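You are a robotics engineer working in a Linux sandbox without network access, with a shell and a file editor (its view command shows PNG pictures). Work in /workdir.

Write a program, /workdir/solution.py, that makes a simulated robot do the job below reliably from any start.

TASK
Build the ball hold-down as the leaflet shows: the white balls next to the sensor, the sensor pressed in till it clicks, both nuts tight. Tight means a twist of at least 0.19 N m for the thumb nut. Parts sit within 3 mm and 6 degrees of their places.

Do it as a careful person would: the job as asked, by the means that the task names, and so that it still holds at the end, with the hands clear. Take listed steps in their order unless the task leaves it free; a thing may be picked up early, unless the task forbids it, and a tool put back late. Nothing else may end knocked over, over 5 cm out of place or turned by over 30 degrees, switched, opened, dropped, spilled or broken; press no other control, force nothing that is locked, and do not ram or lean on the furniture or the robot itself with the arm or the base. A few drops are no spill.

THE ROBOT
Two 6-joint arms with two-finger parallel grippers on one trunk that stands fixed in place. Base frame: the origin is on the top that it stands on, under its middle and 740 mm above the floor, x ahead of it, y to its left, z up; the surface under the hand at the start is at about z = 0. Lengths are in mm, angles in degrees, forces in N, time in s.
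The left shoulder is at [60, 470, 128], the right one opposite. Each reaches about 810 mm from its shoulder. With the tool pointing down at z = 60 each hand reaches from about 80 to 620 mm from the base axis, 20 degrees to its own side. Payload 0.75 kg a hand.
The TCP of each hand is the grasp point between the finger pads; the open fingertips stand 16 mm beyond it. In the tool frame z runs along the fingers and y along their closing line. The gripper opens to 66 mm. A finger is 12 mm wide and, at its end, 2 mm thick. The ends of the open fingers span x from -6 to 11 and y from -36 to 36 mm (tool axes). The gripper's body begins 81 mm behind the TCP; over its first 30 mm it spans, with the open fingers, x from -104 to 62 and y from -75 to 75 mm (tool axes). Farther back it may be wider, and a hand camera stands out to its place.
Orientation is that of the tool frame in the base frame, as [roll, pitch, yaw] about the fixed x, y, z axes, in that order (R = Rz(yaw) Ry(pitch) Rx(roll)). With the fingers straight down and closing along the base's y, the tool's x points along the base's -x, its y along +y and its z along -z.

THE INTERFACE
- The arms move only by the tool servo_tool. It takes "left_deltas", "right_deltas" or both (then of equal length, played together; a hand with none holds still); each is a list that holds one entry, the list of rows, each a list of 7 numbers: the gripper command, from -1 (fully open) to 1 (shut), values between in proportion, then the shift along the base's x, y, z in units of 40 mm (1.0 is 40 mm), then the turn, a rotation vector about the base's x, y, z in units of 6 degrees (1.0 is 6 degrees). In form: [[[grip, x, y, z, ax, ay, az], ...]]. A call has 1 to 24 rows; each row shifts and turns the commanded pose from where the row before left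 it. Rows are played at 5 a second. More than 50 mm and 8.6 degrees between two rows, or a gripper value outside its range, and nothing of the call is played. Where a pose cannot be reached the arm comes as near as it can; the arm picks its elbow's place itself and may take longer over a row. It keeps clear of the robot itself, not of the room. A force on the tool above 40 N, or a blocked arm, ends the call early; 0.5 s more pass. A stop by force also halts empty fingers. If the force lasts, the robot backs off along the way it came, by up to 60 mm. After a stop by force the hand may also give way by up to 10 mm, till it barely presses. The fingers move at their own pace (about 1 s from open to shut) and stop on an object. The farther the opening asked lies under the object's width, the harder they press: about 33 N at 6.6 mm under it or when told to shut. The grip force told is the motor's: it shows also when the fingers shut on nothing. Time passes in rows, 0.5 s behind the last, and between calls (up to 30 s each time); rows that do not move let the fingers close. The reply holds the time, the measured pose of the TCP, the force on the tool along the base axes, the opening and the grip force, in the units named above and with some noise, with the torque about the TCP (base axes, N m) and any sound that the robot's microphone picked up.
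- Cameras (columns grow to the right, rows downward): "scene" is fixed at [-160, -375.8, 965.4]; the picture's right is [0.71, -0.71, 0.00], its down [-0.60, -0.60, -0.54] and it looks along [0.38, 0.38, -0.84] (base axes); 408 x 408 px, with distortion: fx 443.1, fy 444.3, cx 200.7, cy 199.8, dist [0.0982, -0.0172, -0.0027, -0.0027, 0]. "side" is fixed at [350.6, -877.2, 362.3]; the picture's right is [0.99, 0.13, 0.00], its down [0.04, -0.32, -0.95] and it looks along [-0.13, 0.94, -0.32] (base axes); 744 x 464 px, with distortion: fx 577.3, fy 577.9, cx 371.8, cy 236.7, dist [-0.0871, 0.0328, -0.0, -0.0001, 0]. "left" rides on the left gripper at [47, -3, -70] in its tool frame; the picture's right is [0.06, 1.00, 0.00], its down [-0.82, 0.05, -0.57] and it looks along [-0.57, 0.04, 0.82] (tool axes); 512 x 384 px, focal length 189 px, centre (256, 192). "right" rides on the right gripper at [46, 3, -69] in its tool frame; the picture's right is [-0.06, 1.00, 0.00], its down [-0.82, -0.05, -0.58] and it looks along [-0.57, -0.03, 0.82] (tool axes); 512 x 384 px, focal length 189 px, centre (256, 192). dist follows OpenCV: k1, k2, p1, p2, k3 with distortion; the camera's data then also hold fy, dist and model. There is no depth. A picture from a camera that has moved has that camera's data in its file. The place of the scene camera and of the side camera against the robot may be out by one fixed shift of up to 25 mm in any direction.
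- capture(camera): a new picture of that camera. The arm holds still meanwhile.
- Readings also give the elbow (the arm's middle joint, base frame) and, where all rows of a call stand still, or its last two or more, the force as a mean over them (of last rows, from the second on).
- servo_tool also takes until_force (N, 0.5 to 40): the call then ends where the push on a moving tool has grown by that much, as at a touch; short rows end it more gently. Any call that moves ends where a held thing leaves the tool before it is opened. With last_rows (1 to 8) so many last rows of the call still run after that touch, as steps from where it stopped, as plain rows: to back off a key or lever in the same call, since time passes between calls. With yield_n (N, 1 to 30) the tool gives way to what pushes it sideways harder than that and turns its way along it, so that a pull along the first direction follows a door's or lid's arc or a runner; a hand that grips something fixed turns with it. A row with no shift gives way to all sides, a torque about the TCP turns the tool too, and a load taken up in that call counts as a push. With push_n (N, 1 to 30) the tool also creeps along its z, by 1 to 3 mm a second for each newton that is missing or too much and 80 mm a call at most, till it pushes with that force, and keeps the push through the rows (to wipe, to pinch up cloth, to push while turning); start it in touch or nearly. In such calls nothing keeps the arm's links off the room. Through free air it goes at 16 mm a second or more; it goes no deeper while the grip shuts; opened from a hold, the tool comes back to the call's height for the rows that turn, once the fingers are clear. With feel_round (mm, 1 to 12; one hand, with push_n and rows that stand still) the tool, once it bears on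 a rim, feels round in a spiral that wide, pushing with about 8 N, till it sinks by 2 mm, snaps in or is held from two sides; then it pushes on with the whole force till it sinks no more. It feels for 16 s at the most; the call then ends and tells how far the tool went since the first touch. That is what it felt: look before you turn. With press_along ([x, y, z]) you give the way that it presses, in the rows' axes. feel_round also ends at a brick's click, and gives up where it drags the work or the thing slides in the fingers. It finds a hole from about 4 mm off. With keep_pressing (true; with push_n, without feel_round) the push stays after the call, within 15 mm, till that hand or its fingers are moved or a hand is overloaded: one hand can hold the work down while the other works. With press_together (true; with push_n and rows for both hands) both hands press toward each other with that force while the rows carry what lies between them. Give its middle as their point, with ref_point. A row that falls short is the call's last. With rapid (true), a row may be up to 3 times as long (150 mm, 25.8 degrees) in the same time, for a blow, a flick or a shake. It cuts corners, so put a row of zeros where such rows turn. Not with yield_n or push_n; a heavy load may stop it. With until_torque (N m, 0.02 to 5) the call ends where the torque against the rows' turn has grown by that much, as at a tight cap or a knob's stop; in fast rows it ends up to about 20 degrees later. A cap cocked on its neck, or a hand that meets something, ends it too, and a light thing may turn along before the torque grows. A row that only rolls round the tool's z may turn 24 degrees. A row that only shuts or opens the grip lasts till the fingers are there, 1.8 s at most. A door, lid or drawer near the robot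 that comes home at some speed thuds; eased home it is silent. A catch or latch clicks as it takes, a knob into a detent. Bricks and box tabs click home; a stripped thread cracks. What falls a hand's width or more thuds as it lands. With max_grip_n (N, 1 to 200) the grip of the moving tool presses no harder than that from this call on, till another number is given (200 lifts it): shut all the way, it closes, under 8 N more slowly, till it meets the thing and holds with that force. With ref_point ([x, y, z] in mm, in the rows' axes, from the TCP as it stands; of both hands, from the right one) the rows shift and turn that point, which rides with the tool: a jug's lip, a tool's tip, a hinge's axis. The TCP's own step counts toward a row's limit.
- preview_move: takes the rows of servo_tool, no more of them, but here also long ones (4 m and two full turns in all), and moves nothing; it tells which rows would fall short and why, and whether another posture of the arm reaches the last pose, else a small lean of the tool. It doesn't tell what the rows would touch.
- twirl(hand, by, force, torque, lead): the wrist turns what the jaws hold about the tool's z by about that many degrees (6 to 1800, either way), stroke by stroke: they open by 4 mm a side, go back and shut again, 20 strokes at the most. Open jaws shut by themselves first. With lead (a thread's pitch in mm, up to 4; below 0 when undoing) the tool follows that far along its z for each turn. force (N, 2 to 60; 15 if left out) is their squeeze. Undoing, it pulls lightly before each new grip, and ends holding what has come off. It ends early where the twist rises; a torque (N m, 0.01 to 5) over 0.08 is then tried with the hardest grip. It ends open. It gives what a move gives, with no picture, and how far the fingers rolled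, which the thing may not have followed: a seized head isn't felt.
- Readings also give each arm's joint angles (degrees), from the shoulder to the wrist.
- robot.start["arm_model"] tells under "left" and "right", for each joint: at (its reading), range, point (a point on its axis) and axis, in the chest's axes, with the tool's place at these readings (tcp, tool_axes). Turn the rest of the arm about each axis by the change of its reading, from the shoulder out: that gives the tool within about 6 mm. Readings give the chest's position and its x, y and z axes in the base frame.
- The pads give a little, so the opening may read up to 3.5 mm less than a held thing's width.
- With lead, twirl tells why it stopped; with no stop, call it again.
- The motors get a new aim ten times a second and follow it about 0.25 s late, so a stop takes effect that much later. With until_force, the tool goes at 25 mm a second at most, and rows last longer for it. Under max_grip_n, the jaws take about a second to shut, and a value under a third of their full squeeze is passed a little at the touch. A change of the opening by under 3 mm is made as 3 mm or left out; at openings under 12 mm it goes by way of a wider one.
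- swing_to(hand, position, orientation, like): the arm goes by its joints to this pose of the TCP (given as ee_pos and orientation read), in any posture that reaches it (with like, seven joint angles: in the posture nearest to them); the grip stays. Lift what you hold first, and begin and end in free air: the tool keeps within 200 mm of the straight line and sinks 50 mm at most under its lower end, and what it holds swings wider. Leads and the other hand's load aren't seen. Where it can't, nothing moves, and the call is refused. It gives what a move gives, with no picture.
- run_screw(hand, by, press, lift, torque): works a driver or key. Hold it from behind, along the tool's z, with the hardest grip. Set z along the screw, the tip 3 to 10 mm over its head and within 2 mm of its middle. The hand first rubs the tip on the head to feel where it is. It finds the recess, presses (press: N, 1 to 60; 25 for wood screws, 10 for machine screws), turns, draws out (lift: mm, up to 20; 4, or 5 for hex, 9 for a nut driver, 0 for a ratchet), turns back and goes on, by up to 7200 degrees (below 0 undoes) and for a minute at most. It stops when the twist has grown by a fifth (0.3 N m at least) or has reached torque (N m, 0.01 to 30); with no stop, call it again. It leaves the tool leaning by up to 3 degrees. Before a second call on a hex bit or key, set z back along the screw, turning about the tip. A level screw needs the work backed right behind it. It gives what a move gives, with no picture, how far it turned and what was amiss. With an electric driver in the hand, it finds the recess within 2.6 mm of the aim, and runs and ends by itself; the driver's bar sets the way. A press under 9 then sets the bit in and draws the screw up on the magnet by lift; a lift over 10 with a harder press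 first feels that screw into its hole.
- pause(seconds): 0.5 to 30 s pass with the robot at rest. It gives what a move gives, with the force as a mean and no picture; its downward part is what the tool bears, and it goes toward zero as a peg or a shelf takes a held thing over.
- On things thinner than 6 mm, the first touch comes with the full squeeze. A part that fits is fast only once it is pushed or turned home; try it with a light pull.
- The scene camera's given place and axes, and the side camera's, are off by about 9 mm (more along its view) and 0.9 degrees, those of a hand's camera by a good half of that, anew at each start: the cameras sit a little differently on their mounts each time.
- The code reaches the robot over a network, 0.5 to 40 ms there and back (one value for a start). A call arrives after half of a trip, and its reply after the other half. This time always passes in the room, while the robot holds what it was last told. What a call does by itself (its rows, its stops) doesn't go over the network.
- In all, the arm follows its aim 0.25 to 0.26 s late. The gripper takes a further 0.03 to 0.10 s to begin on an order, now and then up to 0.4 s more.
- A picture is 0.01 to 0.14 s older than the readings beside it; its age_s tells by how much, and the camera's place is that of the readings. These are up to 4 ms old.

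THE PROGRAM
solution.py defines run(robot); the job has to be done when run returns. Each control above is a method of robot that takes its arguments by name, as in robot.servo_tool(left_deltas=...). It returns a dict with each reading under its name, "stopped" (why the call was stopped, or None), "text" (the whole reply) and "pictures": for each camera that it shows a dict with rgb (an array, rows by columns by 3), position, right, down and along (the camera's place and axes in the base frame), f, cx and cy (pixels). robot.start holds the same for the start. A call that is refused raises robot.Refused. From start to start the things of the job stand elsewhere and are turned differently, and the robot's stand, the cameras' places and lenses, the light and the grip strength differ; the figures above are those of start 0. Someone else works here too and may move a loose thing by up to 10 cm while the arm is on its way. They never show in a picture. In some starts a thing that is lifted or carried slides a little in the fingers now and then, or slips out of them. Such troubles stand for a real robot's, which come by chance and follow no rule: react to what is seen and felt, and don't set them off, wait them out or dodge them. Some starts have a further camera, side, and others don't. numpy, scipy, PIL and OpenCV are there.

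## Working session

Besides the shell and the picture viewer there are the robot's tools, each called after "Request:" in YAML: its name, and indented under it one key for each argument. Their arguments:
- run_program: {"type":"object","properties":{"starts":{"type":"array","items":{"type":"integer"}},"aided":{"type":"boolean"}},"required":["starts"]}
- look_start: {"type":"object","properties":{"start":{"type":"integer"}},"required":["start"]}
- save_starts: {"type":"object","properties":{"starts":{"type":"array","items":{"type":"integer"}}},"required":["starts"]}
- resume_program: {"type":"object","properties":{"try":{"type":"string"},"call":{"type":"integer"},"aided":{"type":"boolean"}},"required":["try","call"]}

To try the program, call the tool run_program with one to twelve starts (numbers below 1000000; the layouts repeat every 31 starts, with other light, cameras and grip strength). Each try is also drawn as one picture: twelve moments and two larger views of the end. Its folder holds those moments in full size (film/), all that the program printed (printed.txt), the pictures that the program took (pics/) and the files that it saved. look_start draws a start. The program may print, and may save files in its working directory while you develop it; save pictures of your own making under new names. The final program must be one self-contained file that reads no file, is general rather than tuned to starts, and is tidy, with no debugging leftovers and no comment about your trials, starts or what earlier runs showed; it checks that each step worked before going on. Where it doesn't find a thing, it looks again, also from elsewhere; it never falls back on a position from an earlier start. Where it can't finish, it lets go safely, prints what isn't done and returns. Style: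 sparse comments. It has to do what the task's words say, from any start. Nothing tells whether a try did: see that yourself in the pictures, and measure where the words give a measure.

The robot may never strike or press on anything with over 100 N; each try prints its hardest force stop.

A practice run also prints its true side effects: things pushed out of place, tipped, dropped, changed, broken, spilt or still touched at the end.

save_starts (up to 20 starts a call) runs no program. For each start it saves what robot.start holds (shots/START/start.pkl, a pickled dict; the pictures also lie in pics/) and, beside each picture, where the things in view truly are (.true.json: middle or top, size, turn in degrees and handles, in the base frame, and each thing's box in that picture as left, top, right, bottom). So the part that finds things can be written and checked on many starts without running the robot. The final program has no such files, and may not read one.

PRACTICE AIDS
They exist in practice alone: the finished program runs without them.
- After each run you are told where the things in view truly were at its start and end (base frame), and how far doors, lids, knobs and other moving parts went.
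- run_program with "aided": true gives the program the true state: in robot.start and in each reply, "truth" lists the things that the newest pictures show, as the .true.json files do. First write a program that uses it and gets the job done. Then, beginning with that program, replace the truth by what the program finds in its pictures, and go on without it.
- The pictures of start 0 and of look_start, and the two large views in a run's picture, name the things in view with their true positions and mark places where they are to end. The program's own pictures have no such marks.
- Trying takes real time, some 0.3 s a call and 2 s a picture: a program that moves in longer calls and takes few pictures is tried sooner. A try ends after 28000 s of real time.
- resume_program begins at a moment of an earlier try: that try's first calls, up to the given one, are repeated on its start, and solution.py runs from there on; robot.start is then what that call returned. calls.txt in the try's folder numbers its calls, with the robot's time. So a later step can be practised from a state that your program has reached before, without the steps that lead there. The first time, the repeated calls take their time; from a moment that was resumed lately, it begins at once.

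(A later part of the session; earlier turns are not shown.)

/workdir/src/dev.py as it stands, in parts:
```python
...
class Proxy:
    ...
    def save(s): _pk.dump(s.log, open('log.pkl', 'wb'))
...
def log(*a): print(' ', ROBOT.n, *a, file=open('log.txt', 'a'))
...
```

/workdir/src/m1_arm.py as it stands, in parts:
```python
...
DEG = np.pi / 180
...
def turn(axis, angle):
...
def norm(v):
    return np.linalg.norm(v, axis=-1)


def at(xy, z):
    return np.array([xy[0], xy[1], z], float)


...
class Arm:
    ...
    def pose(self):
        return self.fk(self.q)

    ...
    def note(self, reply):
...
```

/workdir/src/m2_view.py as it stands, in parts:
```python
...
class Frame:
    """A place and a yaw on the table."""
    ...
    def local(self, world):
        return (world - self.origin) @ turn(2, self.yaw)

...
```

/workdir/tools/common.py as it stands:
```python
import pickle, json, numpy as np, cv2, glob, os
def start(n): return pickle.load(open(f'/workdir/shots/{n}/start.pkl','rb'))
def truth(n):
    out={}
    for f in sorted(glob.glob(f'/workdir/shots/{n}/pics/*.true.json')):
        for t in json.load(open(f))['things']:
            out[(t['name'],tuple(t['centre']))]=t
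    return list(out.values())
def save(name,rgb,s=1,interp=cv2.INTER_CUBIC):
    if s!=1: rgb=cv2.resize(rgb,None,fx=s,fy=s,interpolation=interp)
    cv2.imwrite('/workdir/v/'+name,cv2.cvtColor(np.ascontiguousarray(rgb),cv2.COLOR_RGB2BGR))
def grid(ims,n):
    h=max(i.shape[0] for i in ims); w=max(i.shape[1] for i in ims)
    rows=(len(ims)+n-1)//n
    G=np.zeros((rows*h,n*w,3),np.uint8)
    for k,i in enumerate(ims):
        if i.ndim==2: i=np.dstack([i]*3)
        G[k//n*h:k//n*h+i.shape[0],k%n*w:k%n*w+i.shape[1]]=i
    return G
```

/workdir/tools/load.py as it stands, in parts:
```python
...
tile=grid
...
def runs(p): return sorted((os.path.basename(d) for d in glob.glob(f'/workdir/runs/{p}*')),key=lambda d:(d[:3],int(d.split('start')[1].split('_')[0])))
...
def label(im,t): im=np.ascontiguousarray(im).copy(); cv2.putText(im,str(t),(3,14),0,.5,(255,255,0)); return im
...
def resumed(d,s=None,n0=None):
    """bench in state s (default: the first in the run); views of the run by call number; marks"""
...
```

```bash
cd /workdir/tools; python - <<'E'
from load import *
ims=[]
for d,lo,hi in (('037_start41',333,356),('037_start43',380,401),('037_start42',126,136)):
    b=resumed(d); print(d)
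    for n in range(lo,hi+1):
        nm,k,rep=b.replies[n]
        if nm=='servo_tool':
            h='left' if 'left_deltas' in k else 'right'; a=b.arms[h=='right']; a.note(rep); p,R=a.pose()
            tr=rep['truth']; c=[t for t in tr if t['name']=='ball carrier']; held=min([t for t in tr if 'nut' in t['name'] or 'cup' in t['name']],key=lambda t:norm(t['centre']-p))
            if c: c=c[0]; yaw=c['yaw']*DEG; fr=Frame(at(np.array(c['centre'])-19.5*turn(2,yaw)[:,0],26),yaw)
            print(n,h[0],len(k[h+'_deltas'][0]),np.round(p+R@[3,0,16],1),'tilt %.0f bend %.0f'%(np.arccos(-R[2,2])/DEG,(a.q[2]-a.crank)/DEG),rep[h+'_wrist_force'],held['centre'],held['tilt'],'local',fr.local(np.array(held['centre'])).round(1),c and (c['centre'],c['yaw']),'x',R[:2,0].round(1))
        else: print(n,*[f"{m['tag']} {np.round(m['x'],2)} {m['support']:.2f}" for m in b.marks if m['n']==n and m['tag'] in('hand','plate')][-2:])
    ims+=[label(cv2.resize(np.clip(b.V[n].rgb[60:250,150:360]*1.3,0,255).astype(np.uint8),None,fx=2,fy=2,interpolation=cv2.INTER_CUBIC),f'{d[9:]} {n}') for n in range(lo,hi+1) if n in b.V]
save('a.png',tile(ims,5))
E
```

```text
037_start41
333 r 15 [283.8 130.8  80.4] tilt 20 bend 25 [-1.4, -3.9, -0.8] [289.0, 130.0, 82.0] 0 local [-91.8  -2.7  56. ] ([280.0, 19.0, 31.0], -96.0) x [-0.3 -0.9]
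334 r 2 [284.2 131.6  71.7] tilt 20 bend 25 [-2.5, -4.7, -0.2] [290.0, 131.0, 73.0] 1 local [-92.9  -1.8  47. ] ([280.0, 19.0, 31.0], -96.0) x [-0.3 -0.9]
335 plate [ 0.77  0.62 -0.27 -0.  ] 0.71 hand [ 1.35 -0.52 -2.12  0.    0.02 -0.  ] 0.93
336 r 2 [286.9 135.7  69.8] tilt 21 bend 27 [2.5, 6.3, 0.1] [292.0, 135.0, 72.0] 1 local [-97.1  -0.2  46. ] ([280.0, 19.0, 31.0], -96.0) x [-0.3 -0.9]
337 r 2 [288.8 135.   69.4] tilt 21 bend 27 [2.3, 5.2, -0.7] [294.0, 134.0, 71.0] 1 local [-96.3   1.9  45. ] ([280.0, 19.0, 31.0], -96.0) x [-0.3 -0.9]
338 r 2 [287.5 135.   69.1] tilt 21 bend 27 [-0.4, -1.3, -1.8] [293.0, 135.0, 71.0] 1 local [-97.2   0.8  45. ] ([280.0, 19.0, 31.0], -96.0) x [-0.3 -0.9]
339 r 5 [287.7 135.7  66.3] tilt 22 bend 29 [1.5, 3.7, 3.6] [293.0, 135.0, 68.0] 1 local [-97.2   0.8  42. ] ([280.0, 19.0, 31.0], -96.0) x [-0.3 -0.9]
340 r 3 [287.8 136.2  66.3] tilt 22 bend 29 [-0.9, -2.1, 5.7] [293.0, 136.0, 68.0] 1 local [-98.2   0.7  42. ] ([280.0, 19.0, 31.0], -96.0) x [-0.3 -0.9]
341 r 3 [285.9 135.1  73.3] tilt 20 bend 23 [-2.4, -5.3, -1.8] [291.0, 135.0, 75.0] 0 local [-97.   -1.2  49. ] ([280.0, 19.0, 31.0], -96.0) x [-0.3 -0.9]
342 plate [ 0.12  0.2  -0.55  0.  ] 0.73 hand [ 0.18  0.01 -0.24 -0.    0.   -0.  ] 0.89
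343 r 2 [287.2 135.4  69.2] tilt 21 bend 27 [3.2, 5.1, -0.8] [293.0, 135.0, 71.0] 1 local [-97.2   0.8  45. ] ([280.0, 19.0, 31.0], -96.0) x [-0.3 -0.9]
344 r 5 [288.  137.6  66.3] tilt 22 bend 28 [1.6, 4.2, 4.9] [293.0, 137.0, 68.0] 1 local [-99.2   0.6  42. ] ([280.0, 19.0, 31.0], -96.0) x [-0.3 -0.9]
345 r 3 [288.  137.6  66.2] tilt 22 bend 28 [-2.4, -4.4, 5.1] [293.0, 137.0, 68.0] 2 local [-99.2   0.6  42. ] ([280.0, 19.0, 31.0], -96.0) x [-0.3 -0.9]
346 r 3 [287.6 134.6  73.8] tilt 20 bend 23 [-2.0, -5.3, -1.0] [293.0, 134.0, 76.0] 0 local [-96.2   0.9  50. ] ([280.0, 19.0, 31.0], -96.0) x [-0.3 -0.9]
347 plate [-0.22  0.01 -0.41 -0.  ] 0.74 hand [ 0.5  -0.02 -0.81  0.    0.01 -0.  ] 0.89
348 r 2 [286.7 135.8  68.5] tilt 22 bend 29 [2.3, 6.2, -0.1] [292.0, 135.0, 70.0] 1 local [-97.1  -0.2  44. ] ([280.0, 19.0, 31.0], -96.0) x [-0.3 -0.9]
349 r 2 [286.2 135.2  67.5] tilt 22 bend 29 [0.4, 2.1, -0.6] [292.0, 134.0, 69.0] 1 local [-96.1  -0.1  43. ] ([280.0, 19.0, 31.0], -96.0) x [-0.3 -0.9]
350 r 5 [286.9 136.7  66.4] tilt 23 bend 31 [-0.8, -1.7, 6.0] [292.0, 136.0, 68.0] 2 local [-98.1  -0.3  42. ] ([280.0, 19.0, 31.0], -96.0) x [-0.3 -0.9]
351 r 3 [286.9 136.8  66.4] tilt 23 bend 31 [-0.4, -0.7, 7.8] [292.0, 136.0, 68.0] 2 local [-98.1  -0.3  42. ] ([280.0, 19.0, 31.0], -96.0) x [-0.3 -0.9]
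352 r 3 [287.5 136.   73.1] tilt 20 bend 23 [-1.3, -5.5, -1.4] [293.0, 135.0, 75.0] 1 local [-97.2   0.8  49. ] ([280.0, 19.0, 31.0], -96.0) x [-0.3 -0.9]
353 plate [ 0.12  0.47 -0.55  0.  ] 0.76 hand [-0.33  0.06  0.45 -0.    0.   -0.  ] 0.87
354 r 2 [287.5 138.1  69. ] tilt 22 bend 27 [2.0, 5.2, -0.6] [293.0, 137.0, 71.0] 1 local [-99.2   0.6  45. ] ([280.0, 19.0, 31.0], -96.0) x [-0.3 -0.9]
355 r 5 [287.9 138.9  66.5] tilt 23 bend 29 [1.3, 3.4, 3.8] [293.0, 138.0, 68.0] 2 local [-100.2    0.5   42. ] ([280.0, 19.0, 31.0], -96.0) x [-0.3 -0.9]
356 r 3 [288.1 139.3  66.3] tilt 23 bend 29 [-1.4, -1.5, 7.7] [293.0, 139.0, 68.0] 2 local [-101.2    0.4   42. ] ([280.0, 19.0, 31.0], -96.0) x [-0.3 -0.9]
037_start43
380 r 12 [361.6  90.1  81.3] tilt 20 bend 29 [-2.0, -5.0, -1.4] [364.0, 84.0, 85.0] 1 local [90.6  2.7 59. ] ([385.0, 16.0, 31.0], 105.0) x [-0.5 -0.8]
381 r 2 [362.8  91.5  75.5] tilt 20 bend 29 [-0.7, -0.6, 0.1] [366.0, 85.0, 79.0] 0 local [91.1  0.5 53. ] ([385.0, 16.0, 31.0], 105.0) x [-0.5 -0.8]
382 plate [-0.05  0.87 -1.28 -0.  ] 0.76 hand [ 0.51 -0.56 -3.25 -0.   -0.01  0.  ] 0.87
383 r 2 [362.1  95.1  69.2] tilt 19 bend 26 [-2.7, -5.3, -1.3] [365.0, 89.0, 73.0] 1 local [95.2  0.4 47. ] ([385.0, 16.0, 31.0], 105.0) x [-0.5 -0.8]
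384 r 2 [362.5  94.3  69.5] tilt 19 bend 26 [0.0, -0.2, -0.5] [366.0, 88.0, 73.0] 1 local [94.  -0.3 47. ] ([385.0, 16.0, 31.0], 105.0) x [-0.5 -0.8]
385 r 5 [363.4  95.1  65.3] tilt 19 bend 27 [2.7, 3.9, 0.4] [366.0, 89.0, 69.0] 0 local [94.9 -0.5 43. ] ([385.0, 16.0, 31.0], 105.0) x [-0.5 -0.8]
386 r 3 [364.2  96.3  64.1] tilt 20 bend 27 [1.4, 2.7, 6.2] [367.0, 90.0, 68.0] 0 local [95.6 -1.8 42. ] ([385.0, 16.0, 31.0], 105.0) x [-0.5 -0.8]
387 r 3 [362.5  95.3  71.1] tilt 20 bend 27 [0.6, 0.5, -1.6] [365.0, 89.0, 75.0] 0 local [95.2  0.4 49. ] ([385.0, 16.0, 31.0], 105.0) x [-0.5 -0.8]
388 plate [ 0.05  0.33 -1.45  0.  ] 0.74 hand [ 0.24 -0.04 -0.44 -0.    0.01  0.  ] 0.87
389 r 2 [363.7  97.9  70.8] tilt 20 bend 26 [-2.4, -2.5, -0.4] [367.0, 92.0, 74.0] 1 local [97.6 -2.3 48. ] ([385.0, 16.0, 31.0], 105.0) x [-0.5 -0.8]
390 r 2 [361.7  93.9  64.7] tilt 19 bend 28 [2.8, 5.3, -0.8] [365.0, 88.0, 68.0] 1 local [94.2  0.7 42. ] ([385.0, 16.0, 31.0], 105.0) x [-0.5 -0.8]
391 r 2 [363.9  96.6  74.8] tilt 20 bend 26 [1.2, 0.1, 0.6] [367.0, 91.0, 79.0] 1 local [96.6 -2.  53. ] ([385.0, 16.0, 31.0], 105.0) x [-0.5 -0.8]
392 r 2 [362.   93.6  62.7] tilt 19 bend 28 [2.3, 2.9, 0.0] [365.0, 88.0, 67.0] 1 local [94.2  0.7 41. ] ([385.0, 16.0, 31.0], 105.0) x [-0.5 -0.8]
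393 r 2 [362.7  94.9  66.3] tilt 19 bend 26 [-2.8, -4.7, -1.3] [365.0, 89.0, 70.0] 1 local [95.2  0.4 44. ] ([385.0, 16.0, 31.0], 105.0) x [-0.5 -0.8]
394 r 5 [362.5  94.7  63.6] tilt 19 bend 27 [-0.8, 0.5, 3.7] [365.0, 89.0, 68.0] 1 local [95.2  0.4 42. ] ([385.0, 16.0, 31.0], 105.0) x [-0.5 -0.8]
395 r 4 [363.4  95.6  62.9] tilt 20 bend 28 [0.1, 0.1, 6.8] [366.0, 89.0, 67.0] 7 local [94.9 -0.5 41. ] ([385.0, 16.0, 31.0], 105.0) x [-0.5 -0.8]
396 r 3 [362.8  95.3  72. ] tilt 20 bend 27 [-0.2, -0.1, -2.0] [366.0, 89.0, 76.0] 7 local [94.9 -0.5 50. ] ([385.0, 16.0, 31.0], 105.0) x [-0.5 -0.8]
397 plate [-0.03  0.01 -1.5   0.  ] 0.74 hand [ 0.99 -0.09 -1.43 -0.    0.12  0.  ] 0.81
398 r 4 [363.4  94.5  64.7] tilt 27 bend 44 [3.3, 5.3, 0.3] [366.0, 88.0, 69.0] 1 local [94.  -0.3 43. ] ([385.0, 16.0, 31.0], 105.0) x [-0.5 -0.8]
399 r 2 [363.4  95.7  67.3] tilt 27 bend 43 [-0.5, -2.9, -1.6] [366.0, 89.0, 71.0] 0 local [94.9 -0.5 45. ] ([385.0, 16.0, 31.0], 105.0) x [-0.4 -0.8]
400 r 5 [364.   98.1  64.1] tilt 28 bend 44 [0.0, 0.5, 7.9] [366.0, 92.0, 68.0] 1 local [97.8 -1.3 42. ] ([385.0, 16.0, 31.0], 105.0) x [-0.4 -0.8]
401 r 3 [364.1  98.1  64.1] tilt 28 bend 44 [-0.3, -1.5, 6.5] [366.0, 92.0, 68.0] 1 local [97.8 -1.3 42. ] ([385.0, 16.0, 31.0], 105.0) x [-0.4 -0.8]
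037_start42
126 l 4 [193.7 481.2  64. ] tilt 21 bend 130 [1.6, 0.1, -1.0] [190.0, 485.0, 62.0] 35 local [-445.7  -85.5   36. ] ([251.0, 16.0, 31.0], -93.0) x [-0.9 -0. ]
127 l 16 [233.5  92.3  80.2] tilt 22 bend 61 [-0.8, 2.3, -0.7] [231.0, 91.0, 78.0] 33 local [-54.4 -23.9  52. ] ([251.0, 16.0, 31.0], -93.0) x [-0.6  0.7]
128 l 4 [233.8  90.3  54.3] tilt 22 bend 64 [-0.2, -0.4, 0.7] [231.0, 89.0, 52.0] 34 local [-52.4 -23.8  26. ] ([251.0, 16.0, 31.0], -93.0) x [-0.6  0.7]
129 plate [-0.24  0.58 -0.74  0.  ] 0.89 hand [-3.22 -0.34  3.41 -0.    0.   -0.  ] 0.49
130 l 4 [233.9  89.9  45.4] tilt 14 bend 73 [2.2, -3.0, -0.6] [232.0, 88.0, 44.0] 42 local [-51.4 -22.7  18. ] ([251.0, 16.0, 31.0], -93.0) x [-0.6  0.7]
131 l 2 [232.7  88.7  45.7] tilt 14 bend 73 [0.0, -0.8, -0.9] [231.0, 87.0, 44.0] 42 local [-50.4 -23.7  18. ] ([251.0, 16.0, 31.0], -93.0) x [-0.6  0.7]
132 l 18 [231.3  90.5  36.3] tilt 22 bend 66 [-3.4, 4.5, 17.6] [229.0, 89.0, 34.0] 36 local [-52.2 -25.8   8. ] ([251.0, 16.0, 31.0], -93.0) x [-0.6  0.7]
133 l 4 [231.6  89.8  54.7] tilt 22 bend 64 [0.5, 0.4, -1.4] [229.0, 88.0, 53.0] 36 local [-51.2 -25.7  27. ] ([251.0, 16.0, 31.0], -93.0) x [-0.6  0.7]
134 plate [ 0.05 -0.3  -0.95  0.  ] 0.89 hand [-3.71 -0.26  3.74 -0.    0.   -0.  ] 0.46
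135 l 4 [233.3  89.2  43.9] tilt 15 bend 72 [2.4, -3.6, -0.4] [231.0, 87.0, 43.0] 44 local [-50.4 -23.7  17. ] ([251.0, 16.0, 31.0], -93.0) x [-0.6  0.7]
136 l 17 [231.1  90.4  35.8] tilt 22 bend 66 [-2.4, 5.6, 18.3] [229.0, 89.0, 35.0] 39 local [-52.2 -25.8   9. ] ([251.0, 16.0, 31.0], -93.0) x [-0.6  0.7]
```

View /workdir/v/a.png

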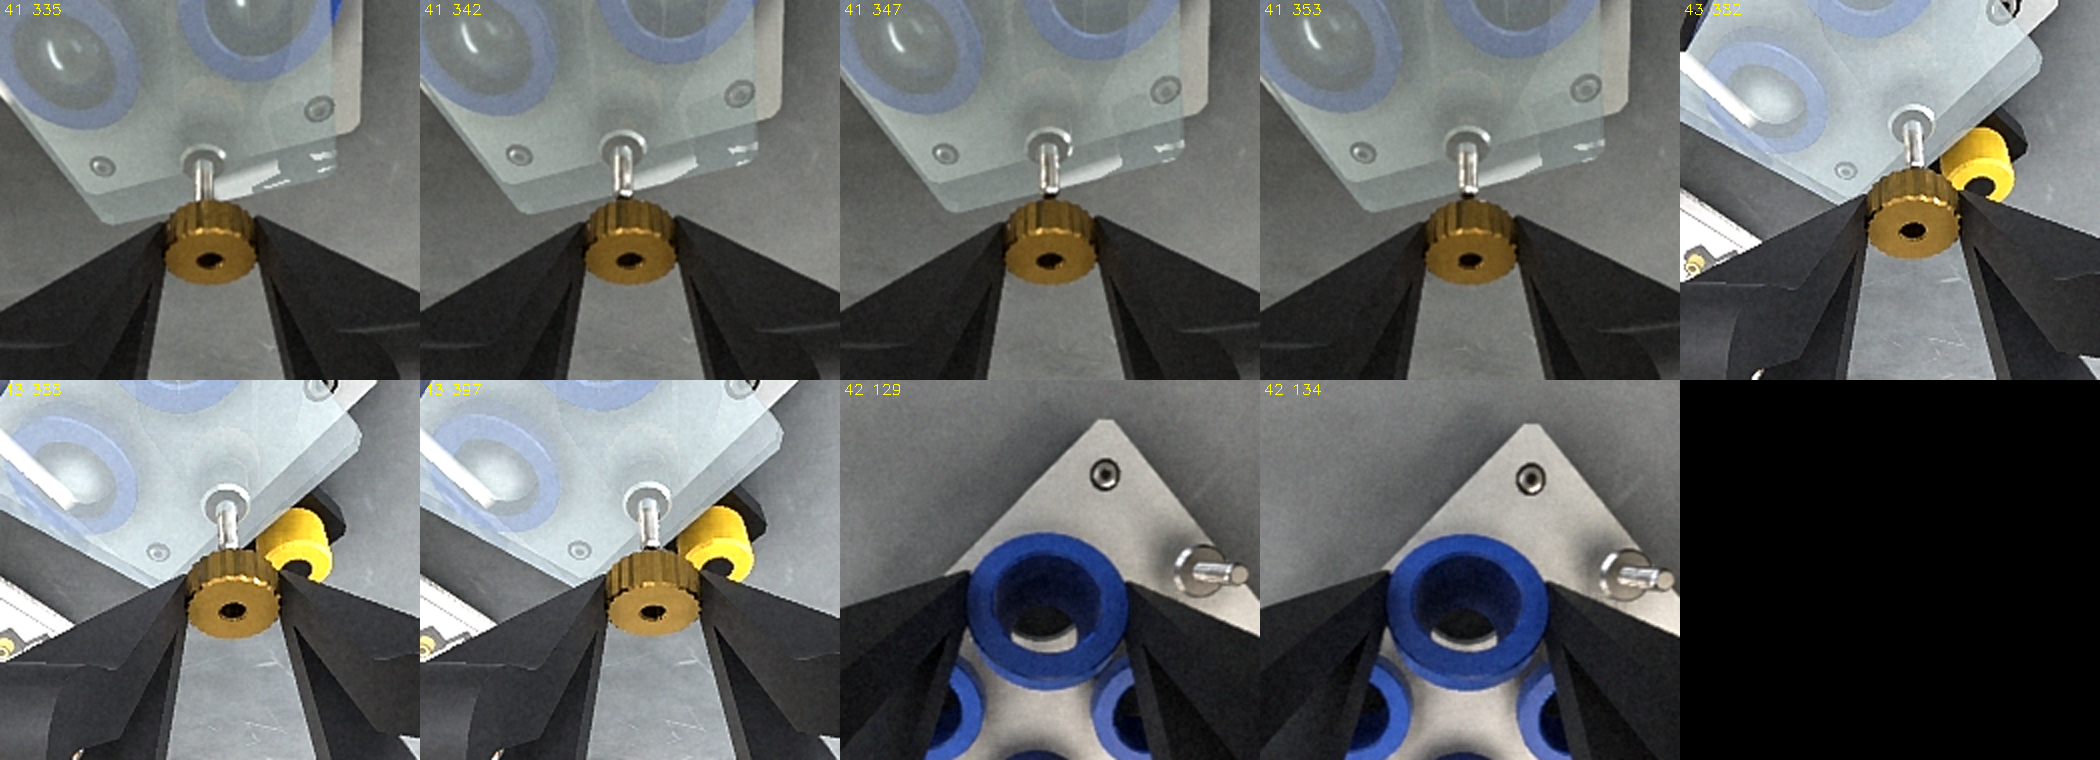

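```bash
cd /workdir/tools; cat > t.py <<'E'
from load import *
import re
for d in runs('036')+runs('037'):
    b=resumed(d); downs={}
    for l in open(f'/workdir/runs/{d}/log.txt'):
        if ' down nut' in l: downs[int(l.split()[0])]=[np.array(x.split(),float) for x in re.findall(r'\[([^\]]*)\]',l)]
    F=[m for m in b.marks if m['tag']=='fetched' and m['kind']=='nut']
    for m,nx in zip(F,[x['n'] for x in F[1:]]+[9999]):
        ds=[(n,t) for n,t in downs.items() if m['n']<n<nx]
        if not ds or d=='037_start51' and m['n']>330: continue
        H=[x for x in b.marks if x['tag']=='hand' and m['n']<x['n']<ds[-1][0]]; cl=[x for x in b.marks if x['tag']=='close' and x['n']<m['n']][-1]
        v=b.V[H[0]['n']]; q=v.reading+v.arm.offset; h0=H[0]['held']; tilt=np.arctan2(h0['R'][0,2],-h0['R'][2,2])/DEG
        tot=H[-1]['held']['p']+H[-1]['x'][:3]-h0['p']
        print(d[1:3]+d[9:].rjust(3),m['arm'][0],'tilt %3.0f bend %3.0f'%(tilt,(q[2]-v.arm.crank)/DEG),'close z %4.1f'%cl['p'][2],'first',H[0]['x'][:3].round(1),'total',tot.round(1),'tries',len(ds),'ok' if ds[-1][1][-1][2]<-6 else 'NO', 'end',ds[-1][1][-1][:2],'| 1st',ds[0][1][0][:2],ds[0][1][1][:2])
E
python t.py
```

```text
36  1 r tilt   0 bend  69 close z 11.6 first [ 0.1 -0.2  0.3] total [ 0.1 -0.2  0.3] tries 1 ok end [-0.1 -0.3] | 1st [-0.  -0.1] [-0.6 -0.3]
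36  1 l tilt -20 bend 110 close z 12.0 first [ 0.3  0.1 -4.1] total [ 0.3  0.1 -4.1] tries 1 ok end [4.6 0.4] | 1st [-1.1 -0.1] [0.8 0.3]
36  2 r tilt   0 bend  82 close z  9.7 first [-0.5  0.1  3.2] total [0.1 0.2 1.4] tries 4 ok end [-1.3  0.4] | 1st [-0.2 -0.3] [1.1 0.1]
36  2 r tilt -20 bend  49 close z  8.9 first [-0.   0.2  2. ] total [-0.   0.2  2. ] tries 1 ok end [ 4.3 -0.9] | 1st [-1.7 -0.3] [ 2.3 -1.2]
36  3 r tilt   0 bend  57 close z  7.8 first [-0.7 -0.3  0.9] total [-0.7 -0.3  0.9] tries 1 ok end [0.1 0.1] | 1st [0.2 0.4] [0.2 0.3]
36  3 l tilt  -0 bend  84 close z  9.3 first [ 0.7 -0.1 -2. ] total [ 0.7 -0.1 -2. ] tries 1 ok end [ 1.2 -0.7] | 1st [ 0.5 -0.1] [ 0.4 -0.5]
36  4 r tilt   0 bend  71 close z 10.7 first [ 0.  -0.3 -0.3] total [ 0.  -0.3 -0.3] tries 1 ok end [-0.5 -0.2] | 1st [ 0.3 -0.1] [-0.8 -0.2]
36  4 r tilt -20 bend  33 close z 11.8 first [ 0.5 -0.1 -0.2] total [ 0.5 -0.1 -0.2] tries 1 ok end [ 4.9 -0.4] | 1st [-1.5  0.4] [ 3.3 -0.8]
36  5 r tilt  -0 bend  77 close z 12.6 first [ 0.9 -0.2 -1.6] total [ 0.9 -0.2 -1.6] tries 1 ok end [-0.4 -1.7] | 1st [ 0.4 -0.3] [0.4 0.2]
36  5 r tilt -20 bend  54 close z 12.1 first [ 0.7  0.  -3.4] total [ 3.2 -0.1 -7.7] tries 6 NO end [-1.2 -0.1] | 1st [-1.7  0.4] [-1.  -0.6]
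36  5 l tilt -10 bend  46 close z  9.2 first [ 1.4  0.5 -0.2] total [ 1.4  0.5 -0.2] tries 1 ok end [1.8 0.2] | 1st [-0.3 -0.1] [1.6 0. ]
36  6 r tilt   0 bend  62 close z 10.0 first [-0.6 -0.1 -0.3] total [-0.6 -0.1 -0.3] tries 1 ok end [ 0.3 -0.4] | 1st [ 0.1 -0.1] [ 0.4 -0.6]
36  6 r tilt -20 bend  52 close z 10.9 first [ 1.3  0.1 -2.3] total [ 1.6 -0.1 -3. ] tries 3 ok end [4.7 0.4] | 1st [-0.6 -0.5] [-0.2 -0.5]
36  7 r tilt   0 bend  58 close z 12.7 first [ 0.9 -1.  -1.3] total [ 0.9 -1.  -1.3] tries 1 ok end [ 0.2 -0.7] | 1st [0.3 0.5] [ 0.5 -0.5]
36  7 l tilt  -0 bend  96 close z 10.7 first [-0.5 -0.3 -0.2] total [-0.5 -0.3 -0.2] tries 1 ok end [-1.  -0.2] | 1st [0.  0.3] [-0.7  0.2]
37 39 r tilt   0 bend  66 close z  9.6 first [-1.2 -0.1  1.7] total [-1.2 -0.1  1.7] tries 1 ok end [-0.7 -0.2] | 1st [-0.  -0.5] [-1.  -0.2]
37 39 r tilt -20 bend  18 close z  8.4 first [ 0.8  0.  -0.6] total [ 1.3 -0.  -1.2] tries 3 ok end [ 5.1 -0.1] | 1st [-1.2  0.4] [-1.3  0.6]
37 40 r tilt  -0 bend  57 close z 10.7 first [ 0.3 -0.1  0.5] total [ 0.3 -0.1  0.5] tries 1 ok end [-0.   0.3] | 1st [0.5 0.3] [-0.1  0.4]
37 40 l tilt -20 bend 109 close z 10.4 first [ 0.3 -0.2 -1.1] total [ 0.3 -0.2 -1.1] tries 1 ok end [2.9 0.5] | 1st [ 0.1 -0.2] [1.1 0.3]
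37 41 r tilt  -0 bend  71 close z  8.9 first [-0.6 -0.5  0.5] total [-0.6 -0.5  0.5] tries 1 ok end [-1.3 -0.1] | 1st [-0.2  0.4] [-1.2 -0. ]
37 41 r tilt -20 bend  25 close z  9.8 first [ 1.4 -0.5 -2.1] total [ 1.9 -0.4 -3.1] tries 6 NO end [-2.9  0.1] | 1st [-1.2 -0.4] [-0.9 -0.3]
37 41 l tilt  -0 bend  87 close z  7.0 first [-1.4 -0.5  1.5] total [-1.4 -0.5  1.5] tries 1 ok end [-0.5 -0.3] | 1st [0.4 0.2] [-0.5 -0.1]
37 43 r tilt   0 bend  53 close z 11.6 first [ 0.7 -0.6 -0.5] total [ 0.7 -0.6 -0.5] tries 1 ok end [-1.2  0.6] | 1st [0.1 0.4] [0.6 0.1]
37 43 r tilt -20 bend  29 close z 12.1 first [ 0.5 -0.6 -3.2] total [ 2.2 -0.4 -5.8] tries 6 NO end [-1.4 -0.4] | 1st [-1.4 -0.2] [-1.  -0.6]
37 43 l tilt  -0 bend  64 close z 10.2 first [ 0.6  0.1 -1. ] total [ 0.6  0.1 -1. ] tries 1 ok end [0.1 0.2] | 1st [ 0.6 -0.1] [0.8 0.6]
37 44 r tilt   0 bend  65 close z  9.1 first [-0.8  0.6  2.4] total [-0.8  0.6  2.4] tries 1 ok end [0.6 0.2] | 1st [-0.1  0.2] [0.5 0.2]
37 44 l tilt -10 bend 104 close z 10.2 first [-0.7 -0.1 -0.6] total [-0.5 -0.2 -1.2] tries 3 ok end [-1.2 -1.4] | 1st [0.1 1.5] [1.8 1. ]
37 45 r tilt   0 bend  64 close z 11.9 first [-0.4  0.5  0.3] total [-0.4  0.5  0.3] tries 1 ok end [-0.1 -0.4] | 1st [-0.3 -0.2] [-0.2 -0.1]
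37 45 r tilt -20 bend  30 close z 10.1 first [ 0.5  0.4 -0.5] total [ 0.5  0.4 -0.5] tries 1 ok end [ 4.9 -0. ] | 1st [-1.  -0.1] [ 2.  -0.1]
37 47 r tilt   0 bend  49 close z 10.1 first [-0.3 -0.1  1. ] total [-0.3 -0.1  1. ] tries 1 ok end [-1.  -0.5] | 1st [-0.  -0.3] [-0.9 -0.6]
37 47 l tilt   0 bend  82 close z 10.4 first [ 1.  -0.1 -3. ] total [ 1.  -0.1 -3. ] tries 1 ok end [-0.9  0.2] | 1st [ 0.7 -0.4] [-0.6 -0.1]
37 48 r tilt  -0 bend  69 close z 11.5 first [-0.3  0.   0.1] total [-0.3  0.   0.1] tries 1 ok end [-0.4 -0. ] | 1st [ 0.4 -0.2] [-0.5 -0.2]
37 48 r tilt -20 bend  31 close z 10.9 first [-0.2  0.1  1. ] total [-0.2  0.1  1. ] tries 1 ok end [3.9 0.1] | 1st [-1.3 -0.4] [3.9 0.1]
37 49 r tilt   0 bend  71 close z  6.0 first [-0.5 -2.1  3.7] total [-0.5 -2.1  3.7] tries 1 ok end [-0. -0.] | 1st [-0.2  0.3] [-0.   0.4]
37 49 l tilt  -0 bend  75 close z  7.8 first [-1.   0.  -0.9] total [-0.9  0.  -1. ] tries 2 ok end [-1.8 -0.7] | 1st [0.  0.3] [1.  0.3]
37 50 r tilt  -0 bend  61 close z 10.3 first [ 0.9 -0.4 -1.5] total [ 0.9 -0.4 -1.5] tries 1 ok end [0.3 0. ] | 1st [-0.3  0. ] [ 0.1 -0.2]
37 50 r tilt -20 bend  51 close z 10.6 first [ 1.2 -0.2 -3.1] total [ 1.2 -0.2 -3.1] tries 1 ok end [4.4 0.1] | 1st [-0.6  0.3] [1.3 0.7]
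37 51 r tilt  -0 bend  74 close z 11.0 first [-0.1 -0.1  0.5] total [-0.1 -0.1  0.5] tries 1 ok end [-0.   0.5] | 1st [-0.1  0.5] [0.3 0.4]
```

```bash
cd /workdir; wc -l src/*.py; cat build.sh; ls tools; ls runs | tail -20
```

```text
     3 src/ck.py
    47 src/dev.py
   287 src/m1_arm.py
   315 src/m2_view.py
   288 src/m3_parts.py
   176 src/m4_plan.py
   125 src/m5_setup.py
   272 src/m6_handle.py
   364 src/m7_job.py
     0 src/x0.py
     8 src/x1.py
     8 src/x2.py
    36 src/x3.py
    49 src/x4.py
    34 src/x5.py
    57 src/x6.py
  2069 total
#!/bin/bash
# usage: build.sh [tail files]; no args = final program (lines ending in #dev are dropped)
cd /workdir/src
if [ $# = 0 ]; then cat m[0-9]_*.py | grep -v '#dev$' > ../solution.py; else cat m[0-9]_*.py dev.py "$@" > ../solution.py; fi
python -m py_compile ../solution.py && wc -l ../solution.py
a.py
an3.py
an4.py
an5.py
an6.py
an7.py
b.py
cal.py
ck.py
common.py
cues.py
det.py
det2.py
e.py
e2.py
e3.py
e4.py
ed.py
explib.py
fake.py
fr.py
geo1.py
geo2.py
joints.py
k.py
kin.py
load.py
nutk.py
plan.py
plans.py
sens.py
sens2.py
t.py
t1.py
t2.py
tr.py
trace.py
vis.py
wm.py
036_start1
036_start15
036_start2
036_start3
036_start4
036_start5
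036_start6
036_start7
037_start39
037_start40
037_start41
037_start42
037_start43
037_start44
037_start45
037_start47
037_start48
037_start49
037_start50
037_start51
```

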